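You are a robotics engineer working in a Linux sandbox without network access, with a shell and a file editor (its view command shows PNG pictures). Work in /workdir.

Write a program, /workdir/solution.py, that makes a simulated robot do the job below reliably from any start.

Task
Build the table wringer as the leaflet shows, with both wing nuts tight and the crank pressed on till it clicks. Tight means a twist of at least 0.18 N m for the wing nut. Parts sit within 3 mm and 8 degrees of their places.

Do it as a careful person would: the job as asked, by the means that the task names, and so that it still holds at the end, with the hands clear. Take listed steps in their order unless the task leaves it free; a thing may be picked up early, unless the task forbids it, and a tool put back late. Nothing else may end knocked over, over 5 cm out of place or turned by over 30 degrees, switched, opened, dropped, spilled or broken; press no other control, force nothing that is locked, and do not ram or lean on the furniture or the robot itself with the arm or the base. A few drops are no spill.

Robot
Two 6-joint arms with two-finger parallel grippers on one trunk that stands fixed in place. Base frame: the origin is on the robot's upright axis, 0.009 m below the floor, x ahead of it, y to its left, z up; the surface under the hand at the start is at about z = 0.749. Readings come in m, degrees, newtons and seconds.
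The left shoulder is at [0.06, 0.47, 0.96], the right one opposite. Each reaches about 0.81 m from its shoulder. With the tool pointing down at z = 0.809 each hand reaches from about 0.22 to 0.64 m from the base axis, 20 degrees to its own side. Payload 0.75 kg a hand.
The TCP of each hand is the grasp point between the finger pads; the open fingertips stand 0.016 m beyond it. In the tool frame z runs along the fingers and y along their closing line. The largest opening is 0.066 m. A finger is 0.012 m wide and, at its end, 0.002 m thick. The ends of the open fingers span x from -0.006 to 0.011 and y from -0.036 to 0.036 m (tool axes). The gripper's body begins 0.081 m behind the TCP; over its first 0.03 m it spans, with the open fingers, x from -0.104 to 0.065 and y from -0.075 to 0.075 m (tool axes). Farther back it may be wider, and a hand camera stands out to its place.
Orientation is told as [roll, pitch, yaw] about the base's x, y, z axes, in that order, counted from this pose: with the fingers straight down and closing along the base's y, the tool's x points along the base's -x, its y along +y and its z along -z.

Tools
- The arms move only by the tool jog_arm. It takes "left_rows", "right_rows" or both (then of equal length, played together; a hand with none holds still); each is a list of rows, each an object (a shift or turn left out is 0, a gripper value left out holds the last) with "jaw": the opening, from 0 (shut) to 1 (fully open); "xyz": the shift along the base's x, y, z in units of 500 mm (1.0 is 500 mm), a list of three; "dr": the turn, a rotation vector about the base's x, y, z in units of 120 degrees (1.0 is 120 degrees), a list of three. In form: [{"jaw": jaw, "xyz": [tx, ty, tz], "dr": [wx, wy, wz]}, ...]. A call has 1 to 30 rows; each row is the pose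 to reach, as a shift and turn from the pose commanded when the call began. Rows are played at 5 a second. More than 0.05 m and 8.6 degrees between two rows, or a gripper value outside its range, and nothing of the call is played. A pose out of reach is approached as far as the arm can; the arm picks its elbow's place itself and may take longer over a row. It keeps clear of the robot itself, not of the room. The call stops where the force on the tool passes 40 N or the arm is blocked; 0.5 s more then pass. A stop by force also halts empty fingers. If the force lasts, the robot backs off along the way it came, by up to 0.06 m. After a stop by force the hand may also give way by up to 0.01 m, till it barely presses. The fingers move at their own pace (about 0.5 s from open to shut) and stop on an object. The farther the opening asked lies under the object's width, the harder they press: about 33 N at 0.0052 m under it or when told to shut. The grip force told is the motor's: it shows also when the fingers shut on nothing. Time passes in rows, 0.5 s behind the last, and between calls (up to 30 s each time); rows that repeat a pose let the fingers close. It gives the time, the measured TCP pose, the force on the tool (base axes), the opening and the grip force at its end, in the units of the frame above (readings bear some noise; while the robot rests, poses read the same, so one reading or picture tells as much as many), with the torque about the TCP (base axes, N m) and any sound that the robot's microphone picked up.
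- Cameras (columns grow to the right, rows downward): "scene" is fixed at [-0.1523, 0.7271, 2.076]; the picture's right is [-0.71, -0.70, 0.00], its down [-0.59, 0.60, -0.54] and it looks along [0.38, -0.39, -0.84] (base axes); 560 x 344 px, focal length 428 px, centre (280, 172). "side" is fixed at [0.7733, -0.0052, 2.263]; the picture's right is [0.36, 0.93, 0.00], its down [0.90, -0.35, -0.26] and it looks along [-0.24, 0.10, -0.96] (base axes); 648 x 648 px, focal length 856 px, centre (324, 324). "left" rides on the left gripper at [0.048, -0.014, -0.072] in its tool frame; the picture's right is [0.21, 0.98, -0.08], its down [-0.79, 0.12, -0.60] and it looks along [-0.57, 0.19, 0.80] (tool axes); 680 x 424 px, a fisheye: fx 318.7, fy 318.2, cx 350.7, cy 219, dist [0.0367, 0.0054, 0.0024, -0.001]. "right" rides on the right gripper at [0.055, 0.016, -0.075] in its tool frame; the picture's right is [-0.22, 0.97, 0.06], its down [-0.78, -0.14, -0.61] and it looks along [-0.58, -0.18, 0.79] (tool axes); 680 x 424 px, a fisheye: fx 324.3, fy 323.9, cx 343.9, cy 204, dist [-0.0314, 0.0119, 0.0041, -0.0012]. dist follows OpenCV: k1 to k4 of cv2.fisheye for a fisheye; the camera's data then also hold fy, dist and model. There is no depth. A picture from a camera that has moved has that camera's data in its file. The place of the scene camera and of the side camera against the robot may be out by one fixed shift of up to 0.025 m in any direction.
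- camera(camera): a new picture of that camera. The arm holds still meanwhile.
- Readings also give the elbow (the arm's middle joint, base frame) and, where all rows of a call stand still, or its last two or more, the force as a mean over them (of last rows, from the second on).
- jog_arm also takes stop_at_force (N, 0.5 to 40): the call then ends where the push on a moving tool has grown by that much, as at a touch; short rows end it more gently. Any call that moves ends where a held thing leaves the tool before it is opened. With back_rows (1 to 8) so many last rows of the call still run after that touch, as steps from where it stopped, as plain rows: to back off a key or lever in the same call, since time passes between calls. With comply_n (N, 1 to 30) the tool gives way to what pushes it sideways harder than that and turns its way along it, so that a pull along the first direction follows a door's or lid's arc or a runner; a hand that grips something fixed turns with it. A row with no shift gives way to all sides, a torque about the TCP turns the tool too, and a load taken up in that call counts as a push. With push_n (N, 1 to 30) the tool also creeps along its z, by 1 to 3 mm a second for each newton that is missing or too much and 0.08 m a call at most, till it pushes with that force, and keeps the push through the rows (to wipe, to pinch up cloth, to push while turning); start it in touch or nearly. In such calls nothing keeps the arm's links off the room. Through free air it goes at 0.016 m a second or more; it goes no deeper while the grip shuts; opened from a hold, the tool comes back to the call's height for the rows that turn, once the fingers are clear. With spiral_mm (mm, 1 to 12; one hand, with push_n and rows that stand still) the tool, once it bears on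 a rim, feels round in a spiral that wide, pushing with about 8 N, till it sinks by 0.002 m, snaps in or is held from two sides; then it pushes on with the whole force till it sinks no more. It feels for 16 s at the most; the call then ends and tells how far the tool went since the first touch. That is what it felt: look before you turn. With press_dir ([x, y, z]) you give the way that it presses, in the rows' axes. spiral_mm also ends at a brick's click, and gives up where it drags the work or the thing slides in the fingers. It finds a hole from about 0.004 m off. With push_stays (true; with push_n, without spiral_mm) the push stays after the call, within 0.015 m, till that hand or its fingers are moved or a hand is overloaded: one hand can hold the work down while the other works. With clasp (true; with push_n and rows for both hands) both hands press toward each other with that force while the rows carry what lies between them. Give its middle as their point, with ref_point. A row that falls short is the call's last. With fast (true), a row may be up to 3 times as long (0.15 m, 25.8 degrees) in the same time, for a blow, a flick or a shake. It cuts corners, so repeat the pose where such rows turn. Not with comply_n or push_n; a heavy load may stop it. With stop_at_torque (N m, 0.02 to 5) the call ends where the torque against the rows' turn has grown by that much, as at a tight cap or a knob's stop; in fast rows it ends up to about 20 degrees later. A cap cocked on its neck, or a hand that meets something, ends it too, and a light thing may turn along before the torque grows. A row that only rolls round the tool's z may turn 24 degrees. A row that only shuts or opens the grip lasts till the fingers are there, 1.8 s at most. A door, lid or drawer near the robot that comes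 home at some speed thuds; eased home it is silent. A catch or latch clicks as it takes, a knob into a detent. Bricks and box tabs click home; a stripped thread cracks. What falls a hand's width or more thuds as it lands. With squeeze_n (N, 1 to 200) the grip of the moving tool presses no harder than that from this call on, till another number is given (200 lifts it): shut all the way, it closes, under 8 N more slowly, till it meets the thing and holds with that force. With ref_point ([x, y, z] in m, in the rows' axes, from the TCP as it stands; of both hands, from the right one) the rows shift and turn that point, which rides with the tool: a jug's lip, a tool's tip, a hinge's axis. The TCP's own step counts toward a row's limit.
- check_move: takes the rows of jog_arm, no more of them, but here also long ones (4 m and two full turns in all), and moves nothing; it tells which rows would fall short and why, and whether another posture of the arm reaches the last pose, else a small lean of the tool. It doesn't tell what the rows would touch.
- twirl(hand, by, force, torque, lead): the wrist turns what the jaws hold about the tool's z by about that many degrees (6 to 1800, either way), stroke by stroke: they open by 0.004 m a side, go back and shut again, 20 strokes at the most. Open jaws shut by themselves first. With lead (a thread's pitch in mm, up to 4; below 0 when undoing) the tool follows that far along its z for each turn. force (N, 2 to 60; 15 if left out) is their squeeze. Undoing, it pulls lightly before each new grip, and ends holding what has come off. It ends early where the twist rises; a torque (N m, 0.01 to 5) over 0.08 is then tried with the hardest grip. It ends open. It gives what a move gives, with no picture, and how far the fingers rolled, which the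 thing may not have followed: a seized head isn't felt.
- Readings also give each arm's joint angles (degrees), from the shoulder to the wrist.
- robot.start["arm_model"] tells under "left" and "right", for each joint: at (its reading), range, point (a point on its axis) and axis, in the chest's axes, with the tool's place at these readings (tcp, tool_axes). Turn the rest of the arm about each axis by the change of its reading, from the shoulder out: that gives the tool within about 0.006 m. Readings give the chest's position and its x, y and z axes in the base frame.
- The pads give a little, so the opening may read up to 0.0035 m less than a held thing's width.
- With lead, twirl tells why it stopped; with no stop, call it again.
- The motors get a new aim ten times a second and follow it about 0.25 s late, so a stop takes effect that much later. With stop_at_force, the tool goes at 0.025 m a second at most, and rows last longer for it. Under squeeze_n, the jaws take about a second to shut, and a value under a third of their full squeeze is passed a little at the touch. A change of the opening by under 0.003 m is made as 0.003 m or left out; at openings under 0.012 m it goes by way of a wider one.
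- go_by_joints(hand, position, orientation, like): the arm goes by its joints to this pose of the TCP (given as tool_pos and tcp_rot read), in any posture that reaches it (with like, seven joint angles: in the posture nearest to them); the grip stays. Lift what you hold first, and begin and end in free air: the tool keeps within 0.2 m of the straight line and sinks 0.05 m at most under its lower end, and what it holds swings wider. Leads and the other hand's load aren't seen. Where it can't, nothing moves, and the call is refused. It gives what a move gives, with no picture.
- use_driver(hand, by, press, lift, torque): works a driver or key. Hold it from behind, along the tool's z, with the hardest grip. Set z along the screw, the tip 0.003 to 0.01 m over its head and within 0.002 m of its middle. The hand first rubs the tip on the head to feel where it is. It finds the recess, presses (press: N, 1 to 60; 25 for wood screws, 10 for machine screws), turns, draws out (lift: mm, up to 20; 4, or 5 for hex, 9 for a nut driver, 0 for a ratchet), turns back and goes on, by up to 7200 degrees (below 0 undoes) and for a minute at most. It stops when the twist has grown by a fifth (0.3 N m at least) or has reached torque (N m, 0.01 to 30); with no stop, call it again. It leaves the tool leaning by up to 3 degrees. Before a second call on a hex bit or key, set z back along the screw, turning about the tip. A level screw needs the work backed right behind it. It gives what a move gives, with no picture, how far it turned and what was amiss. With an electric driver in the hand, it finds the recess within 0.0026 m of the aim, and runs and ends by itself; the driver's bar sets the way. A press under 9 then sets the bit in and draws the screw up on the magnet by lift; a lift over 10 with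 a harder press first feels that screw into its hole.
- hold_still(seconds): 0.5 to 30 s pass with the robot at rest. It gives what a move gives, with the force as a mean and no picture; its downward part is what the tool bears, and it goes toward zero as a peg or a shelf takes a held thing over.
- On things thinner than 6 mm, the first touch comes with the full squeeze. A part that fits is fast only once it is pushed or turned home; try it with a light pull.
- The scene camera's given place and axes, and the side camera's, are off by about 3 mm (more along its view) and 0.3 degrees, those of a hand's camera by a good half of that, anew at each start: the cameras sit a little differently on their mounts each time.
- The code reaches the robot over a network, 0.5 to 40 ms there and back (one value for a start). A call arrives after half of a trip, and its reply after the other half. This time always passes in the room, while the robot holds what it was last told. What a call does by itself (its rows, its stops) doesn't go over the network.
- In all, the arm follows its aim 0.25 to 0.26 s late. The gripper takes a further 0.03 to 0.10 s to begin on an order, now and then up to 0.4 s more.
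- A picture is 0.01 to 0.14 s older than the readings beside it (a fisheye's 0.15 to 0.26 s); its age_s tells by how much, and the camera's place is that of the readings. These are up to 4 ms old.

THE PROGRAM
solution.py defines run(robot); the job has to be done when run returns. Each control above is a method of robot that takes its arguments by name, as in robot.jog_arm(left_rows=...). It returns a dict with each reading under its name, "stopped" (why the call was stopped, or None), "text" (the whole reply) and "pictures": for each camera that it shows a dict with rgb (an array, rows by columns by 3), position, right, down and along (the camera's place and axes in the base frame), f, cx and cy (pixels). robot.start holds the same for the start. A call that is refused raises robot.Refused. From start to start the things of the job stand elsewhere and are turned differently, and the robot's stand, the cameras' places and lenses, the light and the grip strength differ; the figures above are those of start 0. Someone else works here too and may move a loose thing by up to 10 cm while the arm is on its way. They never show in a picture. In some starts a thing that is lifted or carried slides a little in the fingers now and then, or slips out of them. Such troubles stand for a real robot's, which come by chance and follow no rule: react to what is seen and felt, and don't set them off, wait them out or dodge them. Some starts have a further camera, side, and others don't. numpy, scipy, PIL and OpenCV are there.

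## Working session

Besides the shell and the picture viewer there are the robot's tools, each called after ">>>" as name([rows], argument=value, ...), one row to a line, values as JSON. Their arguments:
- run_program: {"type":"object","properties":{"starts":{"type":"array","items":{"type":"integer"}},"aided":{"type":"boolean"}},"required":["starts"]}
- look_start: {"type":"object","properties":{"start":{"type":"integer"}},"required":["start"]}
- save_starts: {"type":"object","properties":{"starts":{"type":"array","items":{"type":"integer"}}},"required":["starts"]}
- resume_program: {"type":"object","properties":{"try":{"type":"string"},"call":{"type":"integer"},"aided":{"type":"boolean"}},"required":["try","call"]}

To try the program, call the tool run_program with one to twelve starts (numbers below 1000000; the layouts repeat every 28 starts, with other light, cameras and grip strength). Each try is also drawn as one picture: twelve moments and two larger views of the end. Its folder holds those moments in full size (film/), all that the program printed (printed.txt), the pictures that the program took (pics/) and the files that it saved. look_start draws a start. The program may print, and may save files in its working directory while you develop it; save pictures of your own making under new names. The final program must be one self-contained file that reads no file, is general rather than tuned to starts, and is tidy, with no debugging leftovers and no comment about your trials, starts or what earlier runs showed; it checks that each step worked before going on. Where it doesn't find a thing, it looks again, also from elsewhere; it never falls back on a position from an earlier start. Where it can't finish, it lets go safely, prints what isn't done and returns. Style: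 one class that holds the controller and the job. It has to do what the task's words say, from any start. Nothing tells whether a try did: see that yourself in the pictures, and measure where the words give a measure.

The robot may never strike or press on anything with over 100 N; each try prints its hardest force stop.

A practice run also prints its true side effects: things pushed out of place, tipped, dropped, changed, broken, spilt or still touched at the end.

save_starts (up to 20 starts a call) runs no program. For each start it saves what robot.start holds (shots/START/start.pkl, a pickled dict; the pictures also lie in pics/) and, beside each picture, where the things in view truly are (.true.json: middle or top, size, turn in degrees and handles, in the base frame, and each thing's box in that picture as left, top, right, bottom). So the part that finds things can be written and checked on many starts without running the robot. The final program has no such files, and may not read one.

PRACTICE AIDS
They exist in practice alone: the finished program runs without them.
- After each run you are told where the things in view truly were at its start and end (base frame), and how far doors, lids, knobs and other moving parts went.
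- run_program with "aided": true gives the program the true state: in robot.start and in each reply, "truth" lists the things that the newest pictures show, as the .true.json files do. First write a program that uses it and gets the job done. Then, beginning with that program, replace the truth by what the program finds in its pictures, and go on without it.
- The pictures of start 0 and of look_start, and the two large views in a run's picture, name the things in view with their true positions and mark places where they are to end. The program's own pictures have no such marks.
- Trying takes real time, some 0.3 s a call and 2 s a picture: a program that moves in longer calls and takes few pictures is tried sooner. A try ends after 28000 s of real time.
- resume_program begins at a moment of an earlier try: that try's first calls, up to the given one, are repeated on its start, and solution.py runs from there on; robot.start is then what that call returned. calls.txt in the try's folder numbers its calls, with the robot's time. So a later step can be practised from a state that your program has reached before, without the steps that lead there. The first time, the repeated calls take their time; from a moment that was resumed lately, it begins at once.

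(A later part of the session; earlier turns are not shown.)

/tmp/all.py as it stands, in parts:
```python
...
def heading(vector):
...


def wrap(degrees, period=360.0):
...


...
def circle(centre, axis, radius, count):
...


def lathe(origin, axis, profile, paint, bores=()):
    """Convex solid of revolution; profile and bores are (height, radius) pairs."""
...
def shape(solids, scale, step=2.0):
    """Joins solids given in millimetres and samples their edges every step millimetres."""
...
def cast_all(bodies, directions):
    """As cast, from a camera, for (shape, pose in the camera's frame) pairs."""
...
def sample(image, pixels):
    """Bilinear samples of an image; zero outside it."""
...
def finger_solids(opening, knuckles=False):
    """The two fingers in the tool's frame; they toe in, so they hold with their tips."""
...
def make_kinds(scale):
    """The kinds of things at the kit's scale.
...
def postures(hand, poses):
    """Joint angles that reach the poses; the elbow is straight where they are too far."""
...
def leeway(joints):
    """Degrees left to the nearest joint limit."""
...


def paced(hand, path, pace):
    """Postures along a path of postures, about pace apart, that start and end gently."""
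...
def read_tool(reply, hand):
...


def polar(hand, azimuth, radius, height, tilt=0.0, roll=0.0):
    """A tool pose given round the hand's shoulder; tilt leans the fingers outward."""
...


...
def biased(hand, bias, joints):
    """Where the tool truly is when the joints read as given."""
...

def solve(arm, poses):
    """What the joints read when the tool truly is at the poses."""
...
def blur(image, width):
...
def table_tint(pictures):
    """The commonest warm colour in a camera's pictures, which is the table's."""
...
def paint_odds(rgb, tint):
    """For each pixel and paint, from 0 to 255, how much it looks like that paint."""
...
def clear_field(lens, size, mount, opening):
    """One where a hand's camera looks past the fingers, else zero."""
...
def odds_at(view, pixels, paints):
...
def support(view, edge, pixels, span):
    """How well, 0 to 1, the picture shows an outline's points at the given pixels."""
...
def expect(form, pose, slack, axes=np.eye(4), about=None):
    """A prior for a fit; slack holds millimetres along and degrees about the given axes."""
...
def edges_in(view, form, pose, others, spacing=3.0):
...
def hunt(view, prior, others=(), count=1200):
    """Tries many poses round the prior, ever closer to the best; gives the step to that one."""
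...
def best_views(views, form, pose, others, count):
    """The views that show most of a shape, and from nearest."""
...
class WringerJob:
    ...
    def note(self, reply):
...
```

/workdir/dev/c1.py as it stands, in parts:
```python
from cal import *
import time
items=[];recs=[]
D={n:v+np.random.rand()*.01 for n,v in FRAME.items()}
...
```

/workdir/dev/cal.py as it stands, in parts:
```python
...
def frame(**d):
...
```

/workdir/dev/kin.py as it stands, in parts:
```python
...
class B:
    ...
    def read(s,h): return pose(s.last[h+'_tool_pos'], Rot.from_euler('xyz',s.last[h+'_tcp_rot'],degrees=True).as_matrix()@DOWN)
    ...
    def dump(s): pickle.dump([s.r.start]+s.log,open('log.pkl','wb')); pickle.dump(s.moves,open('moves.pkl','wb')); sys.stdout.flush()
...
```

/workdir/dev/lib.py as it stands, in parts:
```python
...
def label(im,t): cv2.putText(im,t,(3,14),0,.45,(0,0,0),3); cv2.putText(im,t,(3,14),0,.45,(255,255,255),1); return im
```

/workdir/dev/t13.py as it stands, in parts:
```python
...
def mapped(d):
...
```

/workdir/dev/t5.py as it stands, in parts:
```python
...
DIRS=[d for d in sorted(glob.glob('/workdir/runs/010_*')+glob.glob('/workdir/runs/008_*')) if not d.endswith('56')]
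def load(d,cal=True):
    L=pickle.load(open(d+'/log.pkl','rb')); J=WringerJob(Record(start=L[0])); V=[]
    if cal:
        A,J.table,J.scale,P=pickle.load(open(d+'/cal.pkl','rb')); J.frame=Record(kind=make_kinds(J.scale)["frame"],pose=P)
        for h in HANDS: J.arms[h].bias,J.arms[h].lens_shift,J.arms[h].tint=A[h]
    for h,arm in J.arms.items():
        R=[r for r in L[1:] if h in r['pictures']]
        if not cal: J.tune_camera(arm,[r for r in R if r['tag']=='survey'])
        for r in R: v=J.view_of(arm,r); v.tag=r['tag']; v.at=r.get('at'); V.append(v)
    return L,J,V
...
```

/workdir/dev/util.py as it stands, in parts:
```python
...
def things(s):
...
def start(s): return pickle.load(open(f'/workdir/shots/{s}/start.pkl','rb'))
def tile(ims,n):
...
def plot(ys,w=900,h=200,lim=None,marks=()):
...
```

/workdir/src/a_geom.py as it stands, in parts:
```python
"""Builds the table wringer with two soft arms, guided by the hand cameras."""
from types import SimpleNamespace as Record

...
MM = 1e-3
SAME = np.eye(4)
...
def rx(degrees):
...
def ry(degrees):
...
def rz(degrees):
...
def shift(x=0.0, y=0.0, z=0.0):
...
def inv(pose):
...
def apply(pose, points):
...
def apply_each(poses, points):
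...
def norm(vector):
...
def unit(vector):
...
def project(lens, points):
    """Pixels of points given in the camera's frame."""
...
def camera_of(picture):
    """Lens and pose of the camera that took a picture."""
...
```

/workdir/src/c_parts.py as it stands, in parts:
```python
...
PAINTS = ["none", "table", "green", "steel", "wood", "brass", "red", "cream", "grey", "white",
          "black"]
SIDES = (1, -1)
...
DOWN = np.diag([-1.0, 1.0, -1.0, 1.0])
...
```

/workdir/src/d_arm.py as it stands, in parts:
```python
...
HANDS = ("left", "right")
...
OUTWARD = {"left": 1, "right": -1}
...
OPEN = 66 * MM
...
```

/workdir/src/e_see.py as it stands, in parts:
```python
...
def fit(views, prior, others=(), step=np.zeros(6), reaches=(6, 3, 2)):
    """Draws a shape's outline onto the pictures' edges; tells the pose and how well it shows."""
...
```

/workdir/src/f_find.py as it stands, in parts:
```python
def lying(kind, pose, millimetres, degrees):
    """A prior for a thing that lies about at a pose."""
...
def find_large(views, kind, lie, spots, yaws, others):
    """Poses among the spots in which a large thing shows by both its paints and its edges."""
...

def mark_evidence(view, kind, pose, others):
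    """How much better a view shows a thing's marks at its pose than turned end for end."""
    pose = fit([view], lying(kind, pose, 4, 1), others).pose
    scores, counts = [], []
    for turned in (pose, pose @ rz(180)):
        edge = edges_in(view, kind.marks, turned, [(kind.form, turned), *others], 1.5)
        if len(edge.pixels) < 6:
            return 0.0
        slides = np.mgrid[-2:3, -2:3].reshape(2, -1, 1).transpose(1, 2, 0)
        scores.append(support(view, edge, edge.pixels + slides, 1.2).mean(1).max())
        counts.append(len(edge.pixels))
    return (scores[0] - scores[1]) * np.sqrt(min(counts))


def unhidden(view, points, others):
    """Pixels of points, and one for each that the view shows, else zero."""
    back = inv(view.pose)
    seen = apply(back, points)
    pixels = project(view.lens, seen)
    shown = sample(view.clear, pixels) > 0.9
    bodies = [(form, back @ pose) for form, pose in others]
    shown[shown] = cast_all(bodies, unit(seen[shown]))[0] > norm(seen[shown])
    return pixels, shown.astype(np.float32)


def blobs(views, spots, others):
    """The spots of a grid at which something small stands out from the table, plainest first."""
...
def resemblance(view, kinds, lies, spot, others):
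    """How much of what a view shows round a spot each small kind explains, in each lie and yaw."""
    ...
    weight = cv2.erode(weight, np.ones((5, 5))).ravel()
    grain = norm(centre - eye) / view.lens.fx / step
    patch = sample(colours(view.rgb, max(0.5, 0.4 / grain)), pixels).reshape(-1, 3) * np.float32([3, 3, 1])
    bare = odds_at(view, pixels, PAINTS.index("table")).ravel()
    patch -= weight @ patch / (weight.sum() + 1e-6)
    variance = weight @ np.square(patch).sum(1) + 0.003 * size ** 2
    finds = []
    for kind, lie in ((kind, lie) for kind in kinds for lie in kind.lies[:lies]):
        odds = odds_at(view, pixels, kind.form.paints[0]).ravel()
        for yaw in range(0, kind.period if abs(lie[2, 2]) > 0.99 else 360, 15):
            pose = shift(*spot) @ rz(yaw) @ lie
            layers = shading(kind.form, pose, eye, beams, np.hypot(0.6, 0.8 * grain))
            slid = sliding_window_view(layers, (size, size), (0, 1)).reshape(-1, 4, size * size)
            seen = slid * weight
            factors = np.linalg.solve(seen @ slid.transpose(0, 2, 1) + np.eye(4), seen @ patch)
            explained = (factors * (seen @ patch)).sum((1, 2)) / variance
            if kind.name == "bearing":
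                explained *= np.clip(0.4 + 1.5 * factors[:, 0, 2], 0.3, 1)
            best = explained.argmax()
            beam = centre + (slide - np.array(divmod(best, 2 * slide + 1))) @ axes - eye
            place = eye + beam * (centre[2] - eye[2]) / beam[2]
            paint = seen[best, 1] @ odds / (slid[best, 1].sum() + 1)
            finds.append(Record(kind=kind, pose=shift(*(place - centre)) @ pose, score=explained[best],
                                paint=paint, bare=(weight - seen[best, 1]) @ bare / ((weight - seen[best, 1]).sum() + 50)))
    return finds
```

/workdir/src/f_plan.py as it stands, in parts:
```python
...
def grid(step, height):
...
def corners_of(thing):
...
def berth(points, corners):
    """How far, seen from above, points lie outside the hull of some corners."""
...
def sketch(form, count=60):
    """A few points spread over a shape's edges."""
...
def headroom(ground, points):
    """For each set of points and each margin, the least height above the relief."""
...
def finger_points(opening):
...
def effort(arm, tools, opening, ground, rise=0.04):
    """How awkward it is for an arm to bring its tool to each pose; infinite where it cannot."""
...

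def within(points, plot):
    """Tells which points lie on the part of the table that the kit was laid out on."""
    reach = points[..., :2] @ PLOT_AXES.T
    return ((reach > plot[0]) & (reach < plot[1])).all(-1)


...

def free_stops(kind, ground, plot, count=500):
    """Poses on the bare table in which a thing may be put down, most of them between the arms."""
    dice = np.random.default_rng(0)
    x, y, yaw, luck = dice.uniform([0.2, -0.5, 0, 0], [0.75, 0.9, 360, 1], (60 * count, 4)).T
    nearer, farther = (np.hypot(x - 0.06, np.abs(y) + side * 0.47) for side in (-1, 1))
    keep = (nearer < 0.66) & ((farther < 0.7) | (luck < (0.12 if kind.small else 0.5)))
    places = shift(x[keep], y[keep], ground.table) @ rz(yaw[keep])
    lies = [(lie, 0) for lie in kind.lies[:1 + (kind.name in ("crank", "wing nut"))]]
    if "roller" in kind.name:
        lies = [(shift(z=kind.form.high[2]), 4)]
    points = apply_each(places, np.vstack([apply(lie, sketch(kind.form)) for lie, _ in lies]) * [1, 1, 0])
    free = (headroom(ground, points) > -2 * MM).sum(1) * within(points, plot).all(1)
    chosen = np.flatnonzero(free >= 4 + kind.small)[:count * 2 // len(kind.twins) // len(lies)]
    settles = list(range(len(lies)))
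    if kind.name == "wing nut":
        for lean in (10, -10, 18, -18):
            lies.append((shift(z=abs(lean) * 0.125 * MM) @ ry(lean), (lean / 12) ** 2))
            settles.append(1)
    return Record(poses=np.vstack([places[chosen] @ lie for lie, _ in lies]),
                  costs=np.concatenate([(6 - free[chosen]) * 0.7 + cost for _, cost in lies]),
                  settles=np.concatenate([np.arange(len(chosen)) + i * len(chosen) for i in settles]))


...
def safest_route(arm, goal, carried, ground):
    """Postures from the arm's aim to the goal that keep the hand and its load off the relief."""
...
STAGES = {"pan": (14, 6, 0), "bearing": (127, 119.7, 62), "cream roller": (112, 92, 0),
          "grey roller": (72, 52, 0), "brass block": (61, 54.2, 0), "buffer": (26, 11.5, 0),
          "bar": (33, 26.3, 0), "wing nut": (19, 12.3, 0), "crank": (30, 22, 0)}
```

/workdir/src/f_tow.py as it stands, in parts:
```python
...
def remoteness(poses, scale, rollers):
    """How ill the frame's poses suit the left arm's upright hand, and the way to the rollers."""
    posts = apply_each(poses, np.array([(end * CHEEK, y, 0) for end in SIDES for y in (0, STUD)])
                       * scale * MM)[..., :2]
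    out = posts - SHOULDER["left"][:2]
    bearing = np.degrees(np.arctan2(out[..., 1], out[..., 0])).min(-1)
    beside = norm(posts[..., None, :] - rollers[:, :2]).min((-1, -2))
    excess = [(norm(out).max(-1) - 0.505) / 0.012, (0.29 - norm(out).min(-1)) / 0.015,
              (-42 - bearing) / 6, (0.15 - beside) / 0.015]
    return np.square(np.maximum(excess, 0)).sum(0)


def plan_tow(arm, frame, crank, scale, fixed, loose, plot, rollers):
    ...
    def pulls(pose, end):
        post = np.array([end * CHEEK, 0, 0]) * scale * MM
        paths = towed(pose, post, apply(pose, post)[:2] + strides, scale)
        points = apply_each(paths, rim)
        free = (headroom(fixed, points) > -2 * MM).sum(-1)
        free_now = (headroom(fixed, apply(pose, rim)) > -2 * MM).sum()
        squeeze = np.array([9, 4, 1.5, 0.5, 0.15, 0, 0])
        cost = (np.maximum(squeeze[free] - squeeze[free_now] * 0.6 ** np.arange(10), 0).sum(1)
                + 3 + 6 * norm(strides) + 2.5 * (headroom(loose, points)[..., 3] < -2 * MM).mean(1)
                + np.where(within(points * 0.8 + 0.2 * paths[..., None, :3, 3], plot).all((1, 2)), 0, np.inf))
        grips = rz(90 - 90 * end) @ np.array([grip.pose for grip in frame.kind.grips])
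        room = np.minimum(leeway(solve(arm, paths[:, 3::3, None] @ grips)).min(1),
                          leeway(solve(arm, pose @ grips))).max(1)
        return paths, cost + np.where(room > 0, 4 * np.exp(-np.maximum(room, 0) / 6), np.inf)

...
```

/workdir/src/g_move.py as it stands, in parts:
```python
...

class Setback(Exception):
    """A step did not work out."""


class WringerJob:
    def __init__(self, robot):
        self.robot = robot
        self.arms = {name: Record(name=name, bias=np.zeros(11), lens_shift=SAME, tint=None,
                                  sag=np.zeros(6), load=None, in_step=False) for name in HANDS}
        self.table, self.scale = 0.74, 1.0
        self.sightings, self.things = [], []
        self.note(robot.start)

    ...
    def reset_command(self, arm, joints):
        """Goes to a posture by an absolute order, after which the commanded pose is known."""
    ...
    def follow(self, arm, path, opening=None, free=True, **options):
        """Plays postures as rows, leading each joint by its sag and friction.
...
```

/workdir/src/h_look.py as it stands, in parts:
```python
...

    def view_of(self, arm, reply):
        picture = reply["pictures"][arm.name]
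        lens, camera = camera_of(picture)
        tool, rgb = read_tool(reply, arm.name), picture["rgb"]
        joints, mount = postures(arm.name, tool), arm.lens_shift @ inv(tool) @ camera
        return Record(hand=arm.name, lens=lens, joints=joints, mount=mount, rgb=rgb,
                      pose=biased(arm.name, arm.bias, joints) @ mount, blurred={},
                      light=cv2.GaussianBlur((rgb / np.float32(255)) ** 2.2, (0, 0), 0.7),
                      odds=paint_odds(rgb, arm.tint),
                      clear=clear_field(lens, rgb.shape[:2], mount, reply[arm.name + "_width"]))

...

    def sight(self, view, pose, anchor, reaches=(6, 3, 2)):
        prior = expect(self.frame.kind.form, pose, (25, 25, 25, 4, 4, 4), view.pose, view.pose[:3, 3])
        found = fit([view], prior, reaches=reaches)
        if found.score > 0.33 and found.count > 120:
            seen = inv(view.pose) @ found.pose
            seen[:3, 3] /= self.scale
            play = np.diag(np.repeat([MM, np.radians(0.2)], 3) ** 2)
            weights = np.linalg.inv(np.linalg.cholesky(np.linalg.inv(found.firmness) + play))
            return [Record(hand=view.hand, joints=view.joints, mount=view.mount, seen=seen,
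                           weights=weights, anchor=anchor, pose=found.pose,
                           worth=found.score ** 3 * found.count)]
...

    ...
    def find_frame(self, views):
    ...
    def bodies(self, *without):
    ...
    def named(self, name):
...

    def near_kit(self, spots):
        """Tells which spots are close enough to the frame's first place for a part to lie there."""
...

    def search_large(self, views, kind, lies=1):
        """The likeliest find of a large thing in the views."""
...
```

View /workdir/dev/a.png

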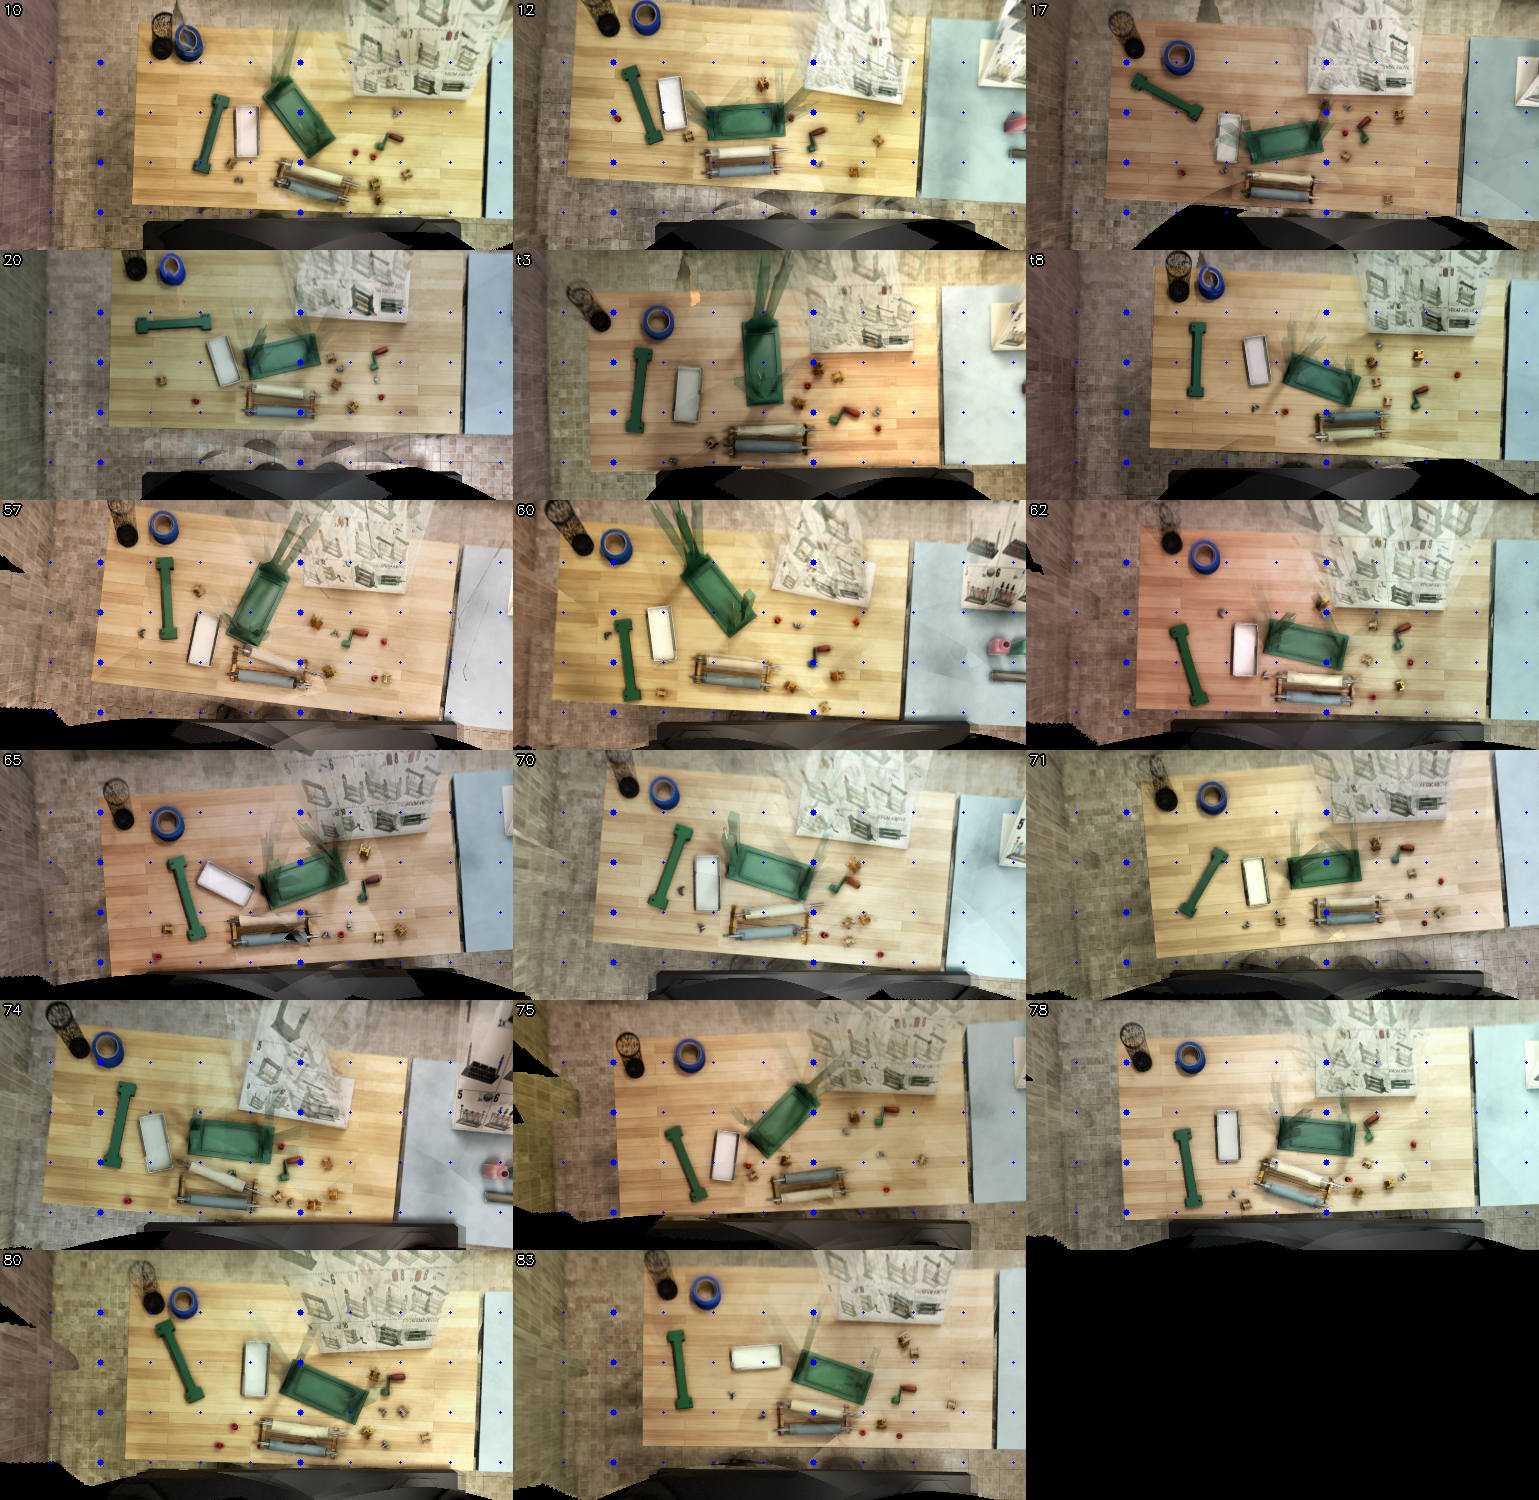

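```bash
cd /workdir && python - <<'E'
p='src/f_find.py'; s=open(p).read()
i=s.index('def mark_evidence'); j=s.index('def unhidden')
s=s[:i]+'''def marks_shown(view, kind, pose, others):
    """How much of a thing's marks a view shows, and could show, as it lies and end for end."""
    pose, shown = fit([view], lying(kind, pose, 4, 1), others).pose, np.zeros((2, 2))
    slides = np.mgrid[-2:3, -2:3].reshape(2, -1, 1).transpose(1, 2, 0)
    for i, turned in enumerate((pose, pose @ rz(180))):
        edge = edges_in(view, kind.marks, turned, [(kind.form, turned), *others], 1.5)
        if len(edge.pixels) > 5:
            shown[:, i] = support(view, edge, edge.pixels + slides, 1.2).sum(1).max(), len(edge.pixels)
    return shown


def mosaic(views, spots):
    """The logarithm of the colours at spots of the table's plane, and where any view shows them."""
    total = weights = 0.0
    for view in views:
        seen = apply(inv(view.pose), spots)
        pixels = project(view.lens, seen)
        weight = (sample(view.clear, pixels) / norm(seen) ** 6)[..., None]
        total, weights = total + weight * sample(view.rgb, pixels), weights + weight
    return np.log(total / (weights + 1e-9) + 8).astype(np.float32), weights[..., 0] > 0


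def find_table(views, centre, height):
    """The table's rectangle, by its straight edges round a spot near its middle."""
    step, halves = 0.005, np.array([110, 200])
    cells = np.dstack(np.mgrid[-halves[0]:halves[0] + 1, -halves[1]:halves[1] + 1])
    plan, shown = mosaic(views, np.insert(centre[:2] + cells * step, 2, height, 2))
    shown = cv2.erode(np.float32(shown & (plan[..., 1] > 3.9)), np.ones((5, 5)))
    best = Record(score=-1)
    for yaw in np.arange(-12, 12.1, 0.5):
        pixels = (cells @ rz(yaw)[:2, :2].T + halves)[..., ::-1]
        image, weight = sample(plan, pixels), sample(shown, pixels)[..., None]
        score, middle = 0, []
        for axis, size in enumerate(np.round(TABLE_SIZE / step).astype(int)):
            slope = np.clip(np.gradient(image, axis=axis), -0.08, 0.08) * weight
            inner = np.abs(cells[..., 1 - axis]) < 0.4 * TABLE_SIZE[1 - axis] / step
            lines = norm((slope * inner[..., None]).sum(1 - axis))
            pairs = blur(lines[size:] + lines[:-size], 0.8).ravel()
            score += pairs.max()
            middle.append((pairs.argmax() + size / 2 - halves[axis]) * step)
        if score > best.score:
            best = Record(score=score, pose=shift(*centre[:2], height) @ rz(yaw) @ shift(*middle))
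    return best.pose


TABLE_SIZE = np.array([0.7, 1.4])


def within(points, plot, margin=0.025):
    """Tells which points lie over the table, whose middle is at plot."""
    return (np.abs(apply(inv(plot), points)[..., :2]) < TABLE_SIZE / 2 - margin).all(-1)


def find_clutter(views, spots, plot, others):
    """Things on the table that are not of the kit, each taken for a tall drum."""
    bare = weights = 0.0
    for view in views:
        pixels, shown = unhidden(view, spots, others)
        bare = np.maximum(bare, shown * odds_at(view, pixels, PAINTS.index("table")))
        weights = weights + shown
    covered = blur(np.float32((bare < 0.3) & (weights > 0) & within(spots, plot, -0.02)), 1.5) > 0.5
    covered = cv2.morphologyEx(np.uint8(covered), cv2.MORPH_CLOSE, np.ones((7, 7)))
    depth, drums = cv2.distanceTransform(covered, cv2.DIST_L2, 5) * norm(spots[0, 1] - spots[0, 0]), []
    while depth.max() > 0.03:
        spot, radius = spots[np.unravel_index(depth.argmax(), depth.shape)], depth.max() + 0.005
        form = shape([lathe((0, 0, 0), 2, [(0, radius / MM), (90, radius / MM)], "black")], 1.0, 10)
        drums.append(Record(kind=Record(name="clutter", form=form), pose=shift(*spot)))
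        depth[norm(spots - spot) < radius + 0.03] = 0
    return drums


'''+s[j:]
s=s.replace('''            finds.append(Record(kind=kind, pose=shift(*(place - centre)) @ pose, score=explained[best],
                                paint=paint, bare=(weight - seen[best, 1]) @ bare / ((weight - seen[best, 1]).sum() + 50)))''','''            around = weight - seen[best, 1]
            score = explained[best] * paint ** 0.6 * (around @ bare / (around.sum() + 50))
            finds.append(Record(kind=kind, pose=shift(*(place - centre)) @ pose, score=score))''')
s=s.replace('''        odds = odds_at(view, pixels, kind.form.paints[0]).ravel()
        for yaw in range(0, kind.period if abs(lie[2, 2]) > 0.99 else 360, 15):
            pose = shift(*spot) @ rz(yaw) @ lie
''','''        odds = odds_at(view, pixels, kind.form.paints[0]).ravel()
        for yaw in range(0, kind.period if abs(lie[2, 2]) > 0.99 else 360, 15):
            pose = shift(*spot) @ rz(yaw) @ lie
            if weight @ odds < 8:
                finds.append(Record(kind=kind, pose=pose, score=0.0))
                continue
''')
open(p,'w').write(s)
p='src/f_plan.py'; s=open(p).read()
i=s.index('def within'); j=s.index('def free_stops'); s=s[:i]+s[j:]
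s=s.replace('''    points = apply_each(places, np.vstack([apply(lie, sketch(kind.form)) for lie, _ in lies]) * [1, 1, 0])
''','''    points = np.vstack([apply(lie, sketch(kind.form)) for lie, _ in lies]) * [1, 1, 0]
    points = apply_each(places, np.vstack([points, points[:24] * [1, 0.2, 0]]))
''').replace("(0.12 if kind.small else 0.5)","(0.12 if kind.small else 1)").replace("[0.75, 0.9, 360, 1]","[0.75, 1, 360, 1]")
open(p,'w').write(s)
p='src/f_tow.py'; s=open(p).read()
s=s.replace("within(points * 0.8 + 0.2 * paths[..., None, :3, 3], plot)","within(points, plot, 0.01)").replace("- 0.505) / 0.012","- 0.512) / 0.011")
open(p,'w').write(s)
p='src/h_look.py'; s=open(p).read()
i=s.index('    def view_of'); j=s.index('    def sight(')
s=s[:i]+'''    def snap(self, arm):
        """Takes a picture once the arm is at rest; the camera's place tells where it has got to."""
        time.sleep(0.25)
        picture = self.robot.camera(camera=arm.name)["pictures"][arm.name]
        lens, camera = camera_of(picture)
        arm.joints = postures(arm.name, camera @ inv(arm.mount))
        arm.tool = biased(arm.name, arm.bias, arm.joints)
        return Record(hand=arm.name, lens=lens, joints=arm.joints, rgb=picture["rgb"], width=arm.width)

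    def develop(self, view):
        arm = self.arms[view.hand]
        view.mount, view.blurred = arm.lens_shift @ arm.mount, {}
        view.pose = biased(arm.name, arm.bias, view.joints) @ view.mount
        view.light = blur((view.rgb / np.float32(255)) ** 2.2, 0.7)
        view.odds = paint_odds(view.rgb, arm.tint)
        view.clear = clear_field(view.lens, view.rgb.shape[:2], view.mount, view.width)
        return view

    def look(self, arm):
        return self.develop(self.snap(arm))

    def tune_camera(self, arm, views):
        """Learns a camera's colour cast, and its true place from the open fingers in its view."""
        arm.tint = table_tint([view.rgb for view in views])
        for view in views[:4]:
            self.develop(view)
            view.pose, view.clear = view.mount, np.ones_like(view.clear)
        prior = expect(shape(finger_solids(views[0].width / MM), 1.0), SAME, (2, 2, 2, 0.1, 0.1, 0.1))
        arm.lens_shift = shift(*-fit(views[:4], prior, (), hunt(views[0], prior)).pose[:3, 3])

    def survey(self):
        """Views of the whole table from high up."""
        views = []
        for arm in self.arms.values():
            taken = []
            for outlook in OUTLOOKS:
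                self.go_aloft(arm, outlook)
                taken.append(self.snap(arm))
            self.go_aloft(arm, PARKED)
            if arm.tint is None:
                self.tune_camera(arm, taken)
            views += map(self.develop, taken)
        return views

    def inspect(self, spot, distance=0.2, ignoring=(), away_from=(), hands=HANDS):
        """A view of a spot from about a distance, from elsewhere than the given views."""
        ground, blocking, options = self.ground(), self.bodies(*ignoring), []
        way, slope, roll, far = np.reshape(np.meshgrid(
            np.arange(0, 360, 30), (12, 32, 52), np.arange(0, 360, 45), (1, 1.35, 1.8)), (4, -1))
        cameras = shift(*spot) @ rz(way) @ ry(slope) @ shift(z=distance * far) @ DOWN @ rz(roll)
        eyes = cameras[:, :3, 3]
        hidden = sum(cast_all([(form, shift(*-spot - aside) @ pose) for form, pose in blocking],
                              unit(eyes - spot))[0] < 1 for aside in SPOT_CORNERS)
        again = sum(np.exp(-8 * norm(unit(eyes - spot) - unit(view.pose[:3, 3] - spot)) ** 2)
                    for view in away_from)
        for arm in (self.arms[hand] for hand in hands):
            tools = cameras @ rx(-12) @ inv(arm.mount)
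            clear = headroom(ground, apply_each(tools, finger_points(OPEN)))[:, 3] > 0.015
            cost = (effort(arm, tools, OPEN, ground, 0) + 4 * far + 2 * hidden + 6 * again + slope / 40
                    + np.where(clear, norm(solve(arm, tools) - arm.joints) / 60, np.inf))
            options.append((cost.min() + 2 * (arm is not self.busy), arm, tools[cost.argmin()]))
        cost, arm, tool = min(options, key=lambda option: option[0])
        if np.isinf(cost):
            raise Setback("no camera can get to see it")
        self.travel(arm, tool, OPEN)
        return self.look(arm)

'''+s[j:]
i=s.index('    def near_kit')
s=s[:i]+'''    def search_large(self, views, thing, lies=1):
        """The likeliest find of a large thing in the views."""
        kind = self.kinds[thing.kind.name]
        spots = grid(np.clip(kind.form.radius / 12, 0.005, 0.015), self.table)
        spots, yaws, sizes = spots[within(spots, self.plot, 0)], np.arange(0, kind.period, 5), [kind]
        for other in self.things:
            shared = {other.kind.name, kind.name} <= {"rest", "grey roller", "cream roller"}
            if other is not thing and other.pose is not None and not shared:
                spots = spots[berth(spots, corners_of(other)) > 0]
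        rollers = [middle(other) for other in self.things
                   if "roller" in other.kind.name and other.pose is not None]
        if kind.name == "rest" and rollers:
            spots, yaws = spots[norm(spots - np.mean(rollers, 0)) < 0.07], np.arange(60, 121, 2)
        if kind.name == "leaflet":
            spots, yaws = spots[spots[:, 0] > self.plot[0, 3]], np.arange(-110, -69, 5)
            sizes = [make_kinds(scale)["leaflet"] for scale in (0.92, 0.98, 1.04)]
        finds = [found for size in sizes for lie in size.lies[:lies]
                 for found in find_large(views, size, lie, spots, yaws, self.bodies(thing))]
        return sorted(finds, key=lambda found: -found.score)

    def search_small(self, views, kinds, lies=1, most=25):
        """Finds of small things in the views, the likeliest first."""
        others, finds = self.bodies(), []
        spots = blobs(views, grid(0.005, self.table), others)
        for thing in self.things:
            if thing.pose is not None and thing.kind.name != "rest" and "roller" not in thing.kind.name:
                spots = spots[berth(spots, corners_of(thing)) > 0.004]
        for spot in spots[within(spots, self.plot, 0.005)][:most]:
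            near = best_views(views, kinds[0].form, shift(*spot), others, 2)
            tries = [Record(kind=same[0].kind, pose=same[0].pose, score=np.mean([t.score for t in same]))
                     for same in zip(*(resemblance(view, kinds, lies, spot, others) for view in near))]
            finds += [max((found for found in tries if found.kind is kind), key=lambda found: found.score)
                      for kind in kinds if tries]
        return sorted(finds, key=lambda found: -found.score)

    def tell_ends(self, thing, views):
        """Settles which way round a long thing lies, looking at its ends if need be."""
        kind, others = thing.kind, self.bodies(thing)
        views = best_views(views, kind.form, thing.pose, others, 6)
        shown = sum((marks_shown(view, kind, thing.pose, others) for view in views), np.zeros((2, 2)))
        for end in (*SIDES, *SIDES, None):
            lead = np.subtract(*shown[0] / (shown[1] + 5))
            if end is None or shown[1].min() > 20 and abs(lead) > 0.2:
                break
            views.append(self.inspect(apply(thing.pose, [end * 0.14, 0, kind.marks.centre[2]]),
                                      ignoring=[thing], away_from=views[-2:]))
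            shown += marks_shown(views[-1], kind, thing.pose, others)
        thing.pose = thing.pose @ rz(180 * (lead < 0))

    def map_table(self):
        """Finds the frame, calibrates the arms on it, and finds the table and all else on it."""
        views = self.survey()
        self.find_frame(views)
        self.kinds = make_kinds(self.scale)
        self.things = [self.frame] + [Record(kind=kind, pose=None, end=1, seated=False, grudges=0)
                                      for kind in list(self.kinds.values())[1:] for _ in range(kind.count)]
        self.plot = find_table(views, self.frame.pose[:3, 3], self.table)
        for thing in self.things[1:]:
            for found in [] if thing.kind.small else self.search_large(views, thing)[:1]:
                if found.score > 0.35 or thing.kind.name not in STAGES:
                    thing.kind, thing.pose, thing.score = found.kind, found.pose, found.score
        self.things += [drum for drum in find_clutter(views, grid(0.01, self.table), self.plot, self.bodies())
                        if all(berth(middle(drum), apply(pose, form.corners)) > 0.04 for form, pose in self.bodies())]
        for names in (("buffer", "brass block"), ("bearing", "wing nut")):
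            for found in self.search_small(views, [self.kinds[name] for name in names]):
                missing = [thing for thing in self.named(found.kind.name) if thing.pose is None]
                if missing and found.score > 0.06 and all(
                        norm(apply(pose, form.centre) - middle(found)) > 0.025 for form, pose in self.bodies()):
                    missing[0].pose, missing[0].score = found.pose, found.score
        for thing in self.things:
            if thing.pose is not None and getattr(thing.kind, "marks", None):
                self.tell_ends(thing, views)
'''
open(p,'w').write(s)
p='src/a_geom.py'; s=open(p).read(); s=s.replace('from types','import time\nfrom types'); open(p,'w').write(s)
p='src/g_move.py'; s=open(p).read()
s=s.replace('''class Setback''','''# Poses high over the table: azimuth, radius, tilt and roll, as for the left hand.
OUTLOOKS = [(22, 0.44, 5, 0), (10, 0.22, -15, -25), (-15, 0.24, -15, 0), (-55, 0.36, -12, 25),
            (-50, 0.49, 10, 0), (-25, 0.5, 12, -20), (-5, 0.42, -10, 0)]
PARKED = (5, 0.24, -5, 0)
SPOT_CORNERS = np.array([(x, y, 0.003) for x in (-0.012, 0.012) for y in (-0.012, 0.012)])


class Setback''')
s=s.replace('''        self.table, self.scale = 0.74, 1.0
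''','''        for hand, arm in self.arms.items():
            arm.mount = inv(read_tool(robot.start, hand)) @ camera_of(robot.start["pictures"][hand])[1]
        self.table, self.scale, self.busy = 0.74, 1.0, None
''')
s+='''
    def take_turn(self, arm):
        """Only one arm at a time leaves its parking place."""
        if self.busy is not None and self.busy is not arm:
            self.go_aloft(self.busy, PARKED)
        self.busy = arm

    def travel(self, arm, pose, opening=None):
        """Moves the tool to a pose by a route that keeps it and its load clear of everything."""
        self.take_turn(arm)
        goal = solve(arm, pose)
        if leeway(goal) < -4:
            raise Setback("it is out of reach")
        carried = finger_points(max(arm.width, opening or 0))
        if arm.load:
            carried = np.vstack([carried, apply(arm.hold, sketch(arm.load.kind.form))])
        route = safest_route(arm, goal, carried, self.ground(arm.load))
        if self.follow(arm, paced(arm.name, route, 0.04 if arm.load else 0.06), opening):
            raise Setback("the arm was stopped on its way")
        if not arm.in_step:
            self.reset_command(arm, postures(arm.name, arm.command))

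    def go_aloft(self, arm, outlook):
        azimuth, radius, tilt, roll = outlook
        side = OUTWARD[arm.name]
        pose = polar(arm.name, side * azimuth, radius, 1.08, tilt, side * roll)
        if arm.command is None:
            self.reset_command(arm, solve(arm, pose))
        else:
            self.travel(arm, pose, OPEN)
        self.busy = None if outlook is PARKED else arm
'''
s=s.replace("load=None, in_step=False)","load=None, command=None)")
open(p,'w').write(s)
E
sed -i 's/for r in R: v=J.view_of(arm,r);/for r in R: v=J.develop(Record(hand=h,lens=camera_of(r["pictures"][h])[0],joints=postures(h,read_tool(r,h)),rgb=r["pictures"][h]["rgb"],width=r[h+"_width"]));/' dev/t5.py
cat > dev/t16.py <<'E'
from t13 import *
ims=[]
for d in DIRS:
    L,J,V=load(d); S=[v for v in V if v.tag=='survey']; x,y=np.mgrid[1.05:.05:-.006,1.2:-.85:-.006]; g=np.dstack([x,y,0*x+J.table])
    im=np.ascontiguousarray((np.exp(mosaic(S,g)[0])-8).astype(np.uint8)[...,::-1]); P=find_table(S,J.frame.pose[:3,3],J.table); px=lambda p:(round((1.2-p[1])/.006),round((1.05-p[0])/.006))
    cv2.polylines(im,[np.array([px(apply(P,[a*.35,b*.7,0])) for a,b in((1,1),(1,-1),(-1,-1),(-1,1))])],True,(0,0,255),1)
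    if '010' in d:
        J=mapped(d)[1]
        for c in find_clutter(S,grid(.01,J.table),P,J.bodies()): cv2.circle(im,px(c.pose[:3,3]),int(c.kind.form.high[0]/.006),(255,0,255),1)
    ims.append(label(im,d[-2:]))
cv2.imwrite('a.png',tile(ims,4))
E
cd dev; time python t16.py
```

```text
real	0m38.836s
user	1m6.315s
sys	0m1.410s
```

View /workdir/dev/a.png

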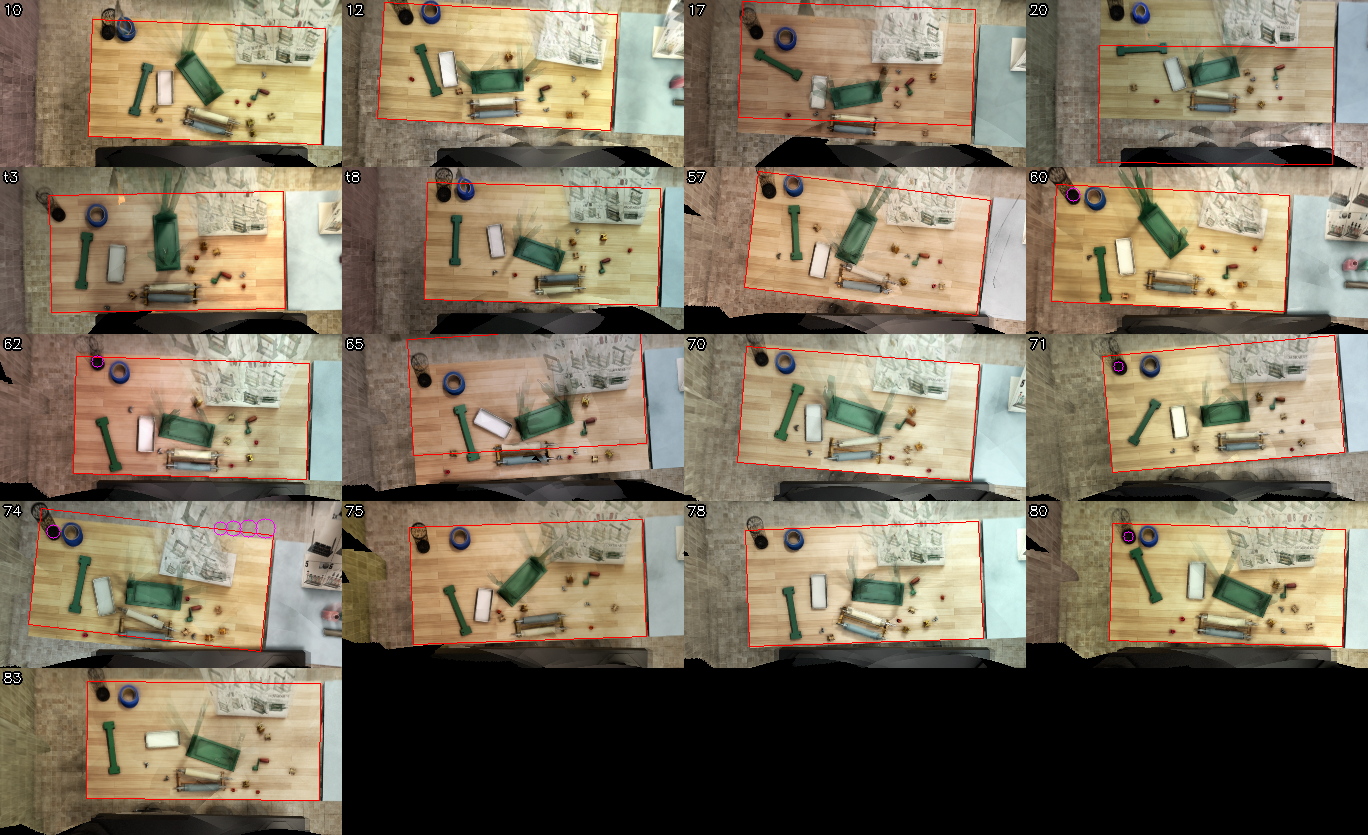

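```bash
cd /workdir && python - <<'E'
p='src/f_find.py'; s=open(p).read()
s=s.replace('''            slope = np.clip(np.gradient(image, axis=axis), -0.08, 0.08) * weight
            inner = np.abs(cells[..., 1 - axis]) < 0.4 * TABLE_SIZE[1 - axis] / step
            lines = norm((slope * inner[..., None]).sum(1 - axis))
            pairs = blur(lines[size:] + lines[:-size], 0.8).ravel()
''','''            slope = np.moveaxis(np.gradient(image, axis=axis) * weight, axis, 0)[:, 60:-60]
            lines = norm(np.median(slope, 1)) ** 0.7
            pairs = lines[size:] + lines[:-size]
''').replace('''    shown = cv2.erode(np.float32(shown & (plan[..., 1] > 3.9)), np.ones((5, 5)))
''','''    shown = cv2.erode(np.float32(shown & (plan[..., 1] > 3.9)), np.ones((5, 5)))
    plan = blur(plan, 1) @ np.float32([[3, 0, 0], [-3, -3, 1], [0, 3, 0]])
''').replace("[0.7, 1.4]","[0.7, 1.395]")
i=s.index('    bare = weights = 0.0\n    for view in views:\n        pixels, shown = unhidden(view, spots, others)'); j=s.index('    depth, drums')
s=s[:i]+'''    plan, shown = mosaic(views, spots, others)
    shown &= within(spots, plot, 0)
    covered = np.uint8(shown & (plan[..., 0] < np.median(plan[shown][:, 0]) - 0.6))
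    rims = cv2.findContours(covered, cv2.RETR_EXTERNAL, cv2.CHAIN_APPROX_SIMPLE)[0]
    cv2.drawContours(covered, rims, -1, 1, cv2.FILLED)
'''+s[j:]
s=s.replace('''def mosaic(views, spots):''','''def mosaic(views, spots, others=()):''').replace('''        seen = apply(inv(view.pose), spots)
        pixels = project(view.lens, seen)
        weight = (sample(view.clear, pixels) / norm(seen) ** 6)[..., None]
''','''        pixels, shown = unhidden(view, spots, others)
        weight = (shown / norm(spots - view.pose[:3, 3]) ** 6)[..., None]
''')
open(p,'w').write(s)
E
cd dev; sed -i 's/-.006/-.008/g; s#/.006#/.008#g; s/tile(ims,4)/tile(ims,5)/' t16.py; time python t16.py
```

```text
real	0m37.072s
user	1m3.108s
sys	0m1.081s
```

View /workdir/dev/a.png

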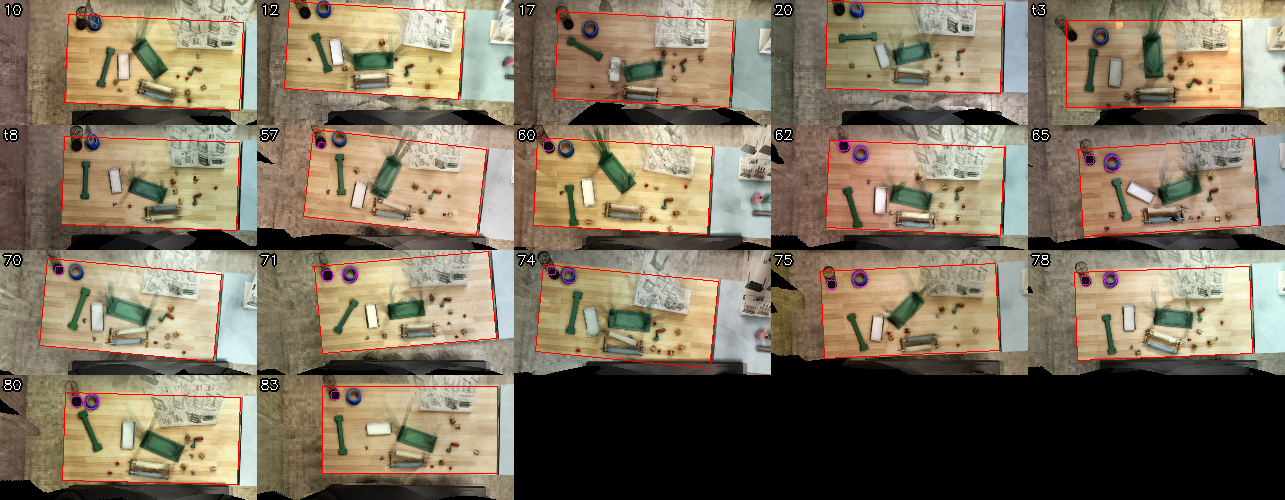

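```bash
cd /workdir && sed -i 's/    shown &= within(spots, plot, 0)/    shown \&= within(spots, plot, -0.03)/; s/def within(points, plot, margin=0.025)/def within(points, plot, margin=0.035)/' src/f_find.py && cat > dev/harness.py <<'E'

import sys,pickle,traceback,os,copy
np.set_printoptions(suppress=True,linewidth=220,precision=1)
class Spy:
    def __init__(s,r): s.r=r; s.n=0; s.start=r.start; s.Refused=r.Refused; s.truth={}; s.last=r.start; s.seen=[]; s.t=r.start.get('time_s',0); s.keep(r.start)
    def keep(s,o):
        if o.get('truth'): s.now=o['truth']; s.seen.append((s.n,o['truth']))
    def __getattr__(s,name):
        f=getattr(s.r,name)
        def g(**k):
            s.n+=1; o=f(**k); s.keep(o); s.last=o; s.t=o.get('time_s',s.t)
            if o.get('stopped'): log('  STOP',name,o['stopped'])
            for key in o:
                if 'sound' in key or 'heard' in key: log('  SOUND',o[key])
            return o
        return g
def log(*a): print('%4d %4.0f'%(SPY.n,SPY.t),*a,flush=True)
def six(g): return (np.asarray(g)*[1e3,1e3,1e3,57.3,57.3,57.3]).round(1)
def state(J): return {k:v for k,v in J.__dict__.items() if k not in('robot','reply')}
def checkpoint(J,name):
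    pickle.dump(state(J),open('ck_%s_%d.pkl'%(name,SPY.n),'wb')); log('== checkpoint',name,'cpu %.0f'%time.process_time())
def raw(v): return Record(hand=v.hand,lens=v.lens,joints=v.joints,rgb=v.rgb,width=v.width,n=getattr(v,'n',0))
VIEWS=[]
_snap=WringerJob.snap
def snap(J,arm):
    v=_snap(J,arm); v.n=SPY.n; r=raw(v); r.rgb=None; r.things=[(t.kind.name,t.pose) for t in J.things]; r.hold=getattr(arm,'hold',None) if arm.load else None; r.load=arm.load and arm.load.kind.name; r.bias=arm.bias; VIEWS.append(r); return v
WringerJob.snap=snap
def run(robot):
    global SPY
    sys.stdout=open('out.txt','w'); SPY=Spy(robot); J=WringerJob(SPY)
    if robot.start.get('time_s',0)>0 or 'time_s' not in robot.start:
        import glob
        C=[pickle.load(open(f,'rb')) for f in RESUME]
        J.__dict__.update(min(C,key=lambda c:sum(norm(c['arms'][h].joints-J.arms[h].joints) for h in HANDS))); J.note(robot.start)
    try: main(J)
    except Exception: traceback.print_exc(file=sys.stdout)
    finally:
        checkpoint(J,'end'); pickle.dump((VIEWS,SPY.seen),open('views.pkl','wb')); sys.stdout.flush()
E
cat > dev/x2.py <<'E'
TN={'frame':'frame','leaflet':'leaflet','bar':'top bar','pan':'drip','grey roller':'grey top','cream roller':'cream','rest':'rest','crank':'crank','buffer':'buffer','brass block':'brass','wing nut':'nut','bearing':'bearing'}
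def main(J):
    J.map_table(); T=[o for _,t in SPY.seen for o in t]; f=[o for o in T if 'frame' in o['name']][0]; d=J.frame.pose[:2,3]-f['centre'][:2]
    s='dk %.3f dz %.0f yaw %.0f'%(J.scale-f['size'][0]/.31,1e3*(J.table-f['foot_top_z'][0]),wrap(heading(J.frame.pose[:3,0])-f['yaw']))
    for t in J.things[1:]:
        n=t.kind.name
        if n=='clutter': s+=' C'
        elif t.pose is None: s+=' %s:NONE'%n[:3]
        else: s+=' %s%.0f:%.0f'%(n[:3],t.score*100,1e3*min([norm(middle(t)[:2]-d-o['centre'][:2]) for o in T if TN[n] in o['name']],default=-1))
    log(s,'cream hd %.0f'%heading(J.named('cream roller')[0].pose[:3,0]))
E
dev/mk dev/harness.py dev/x2.py
```

```text
(no output)
```

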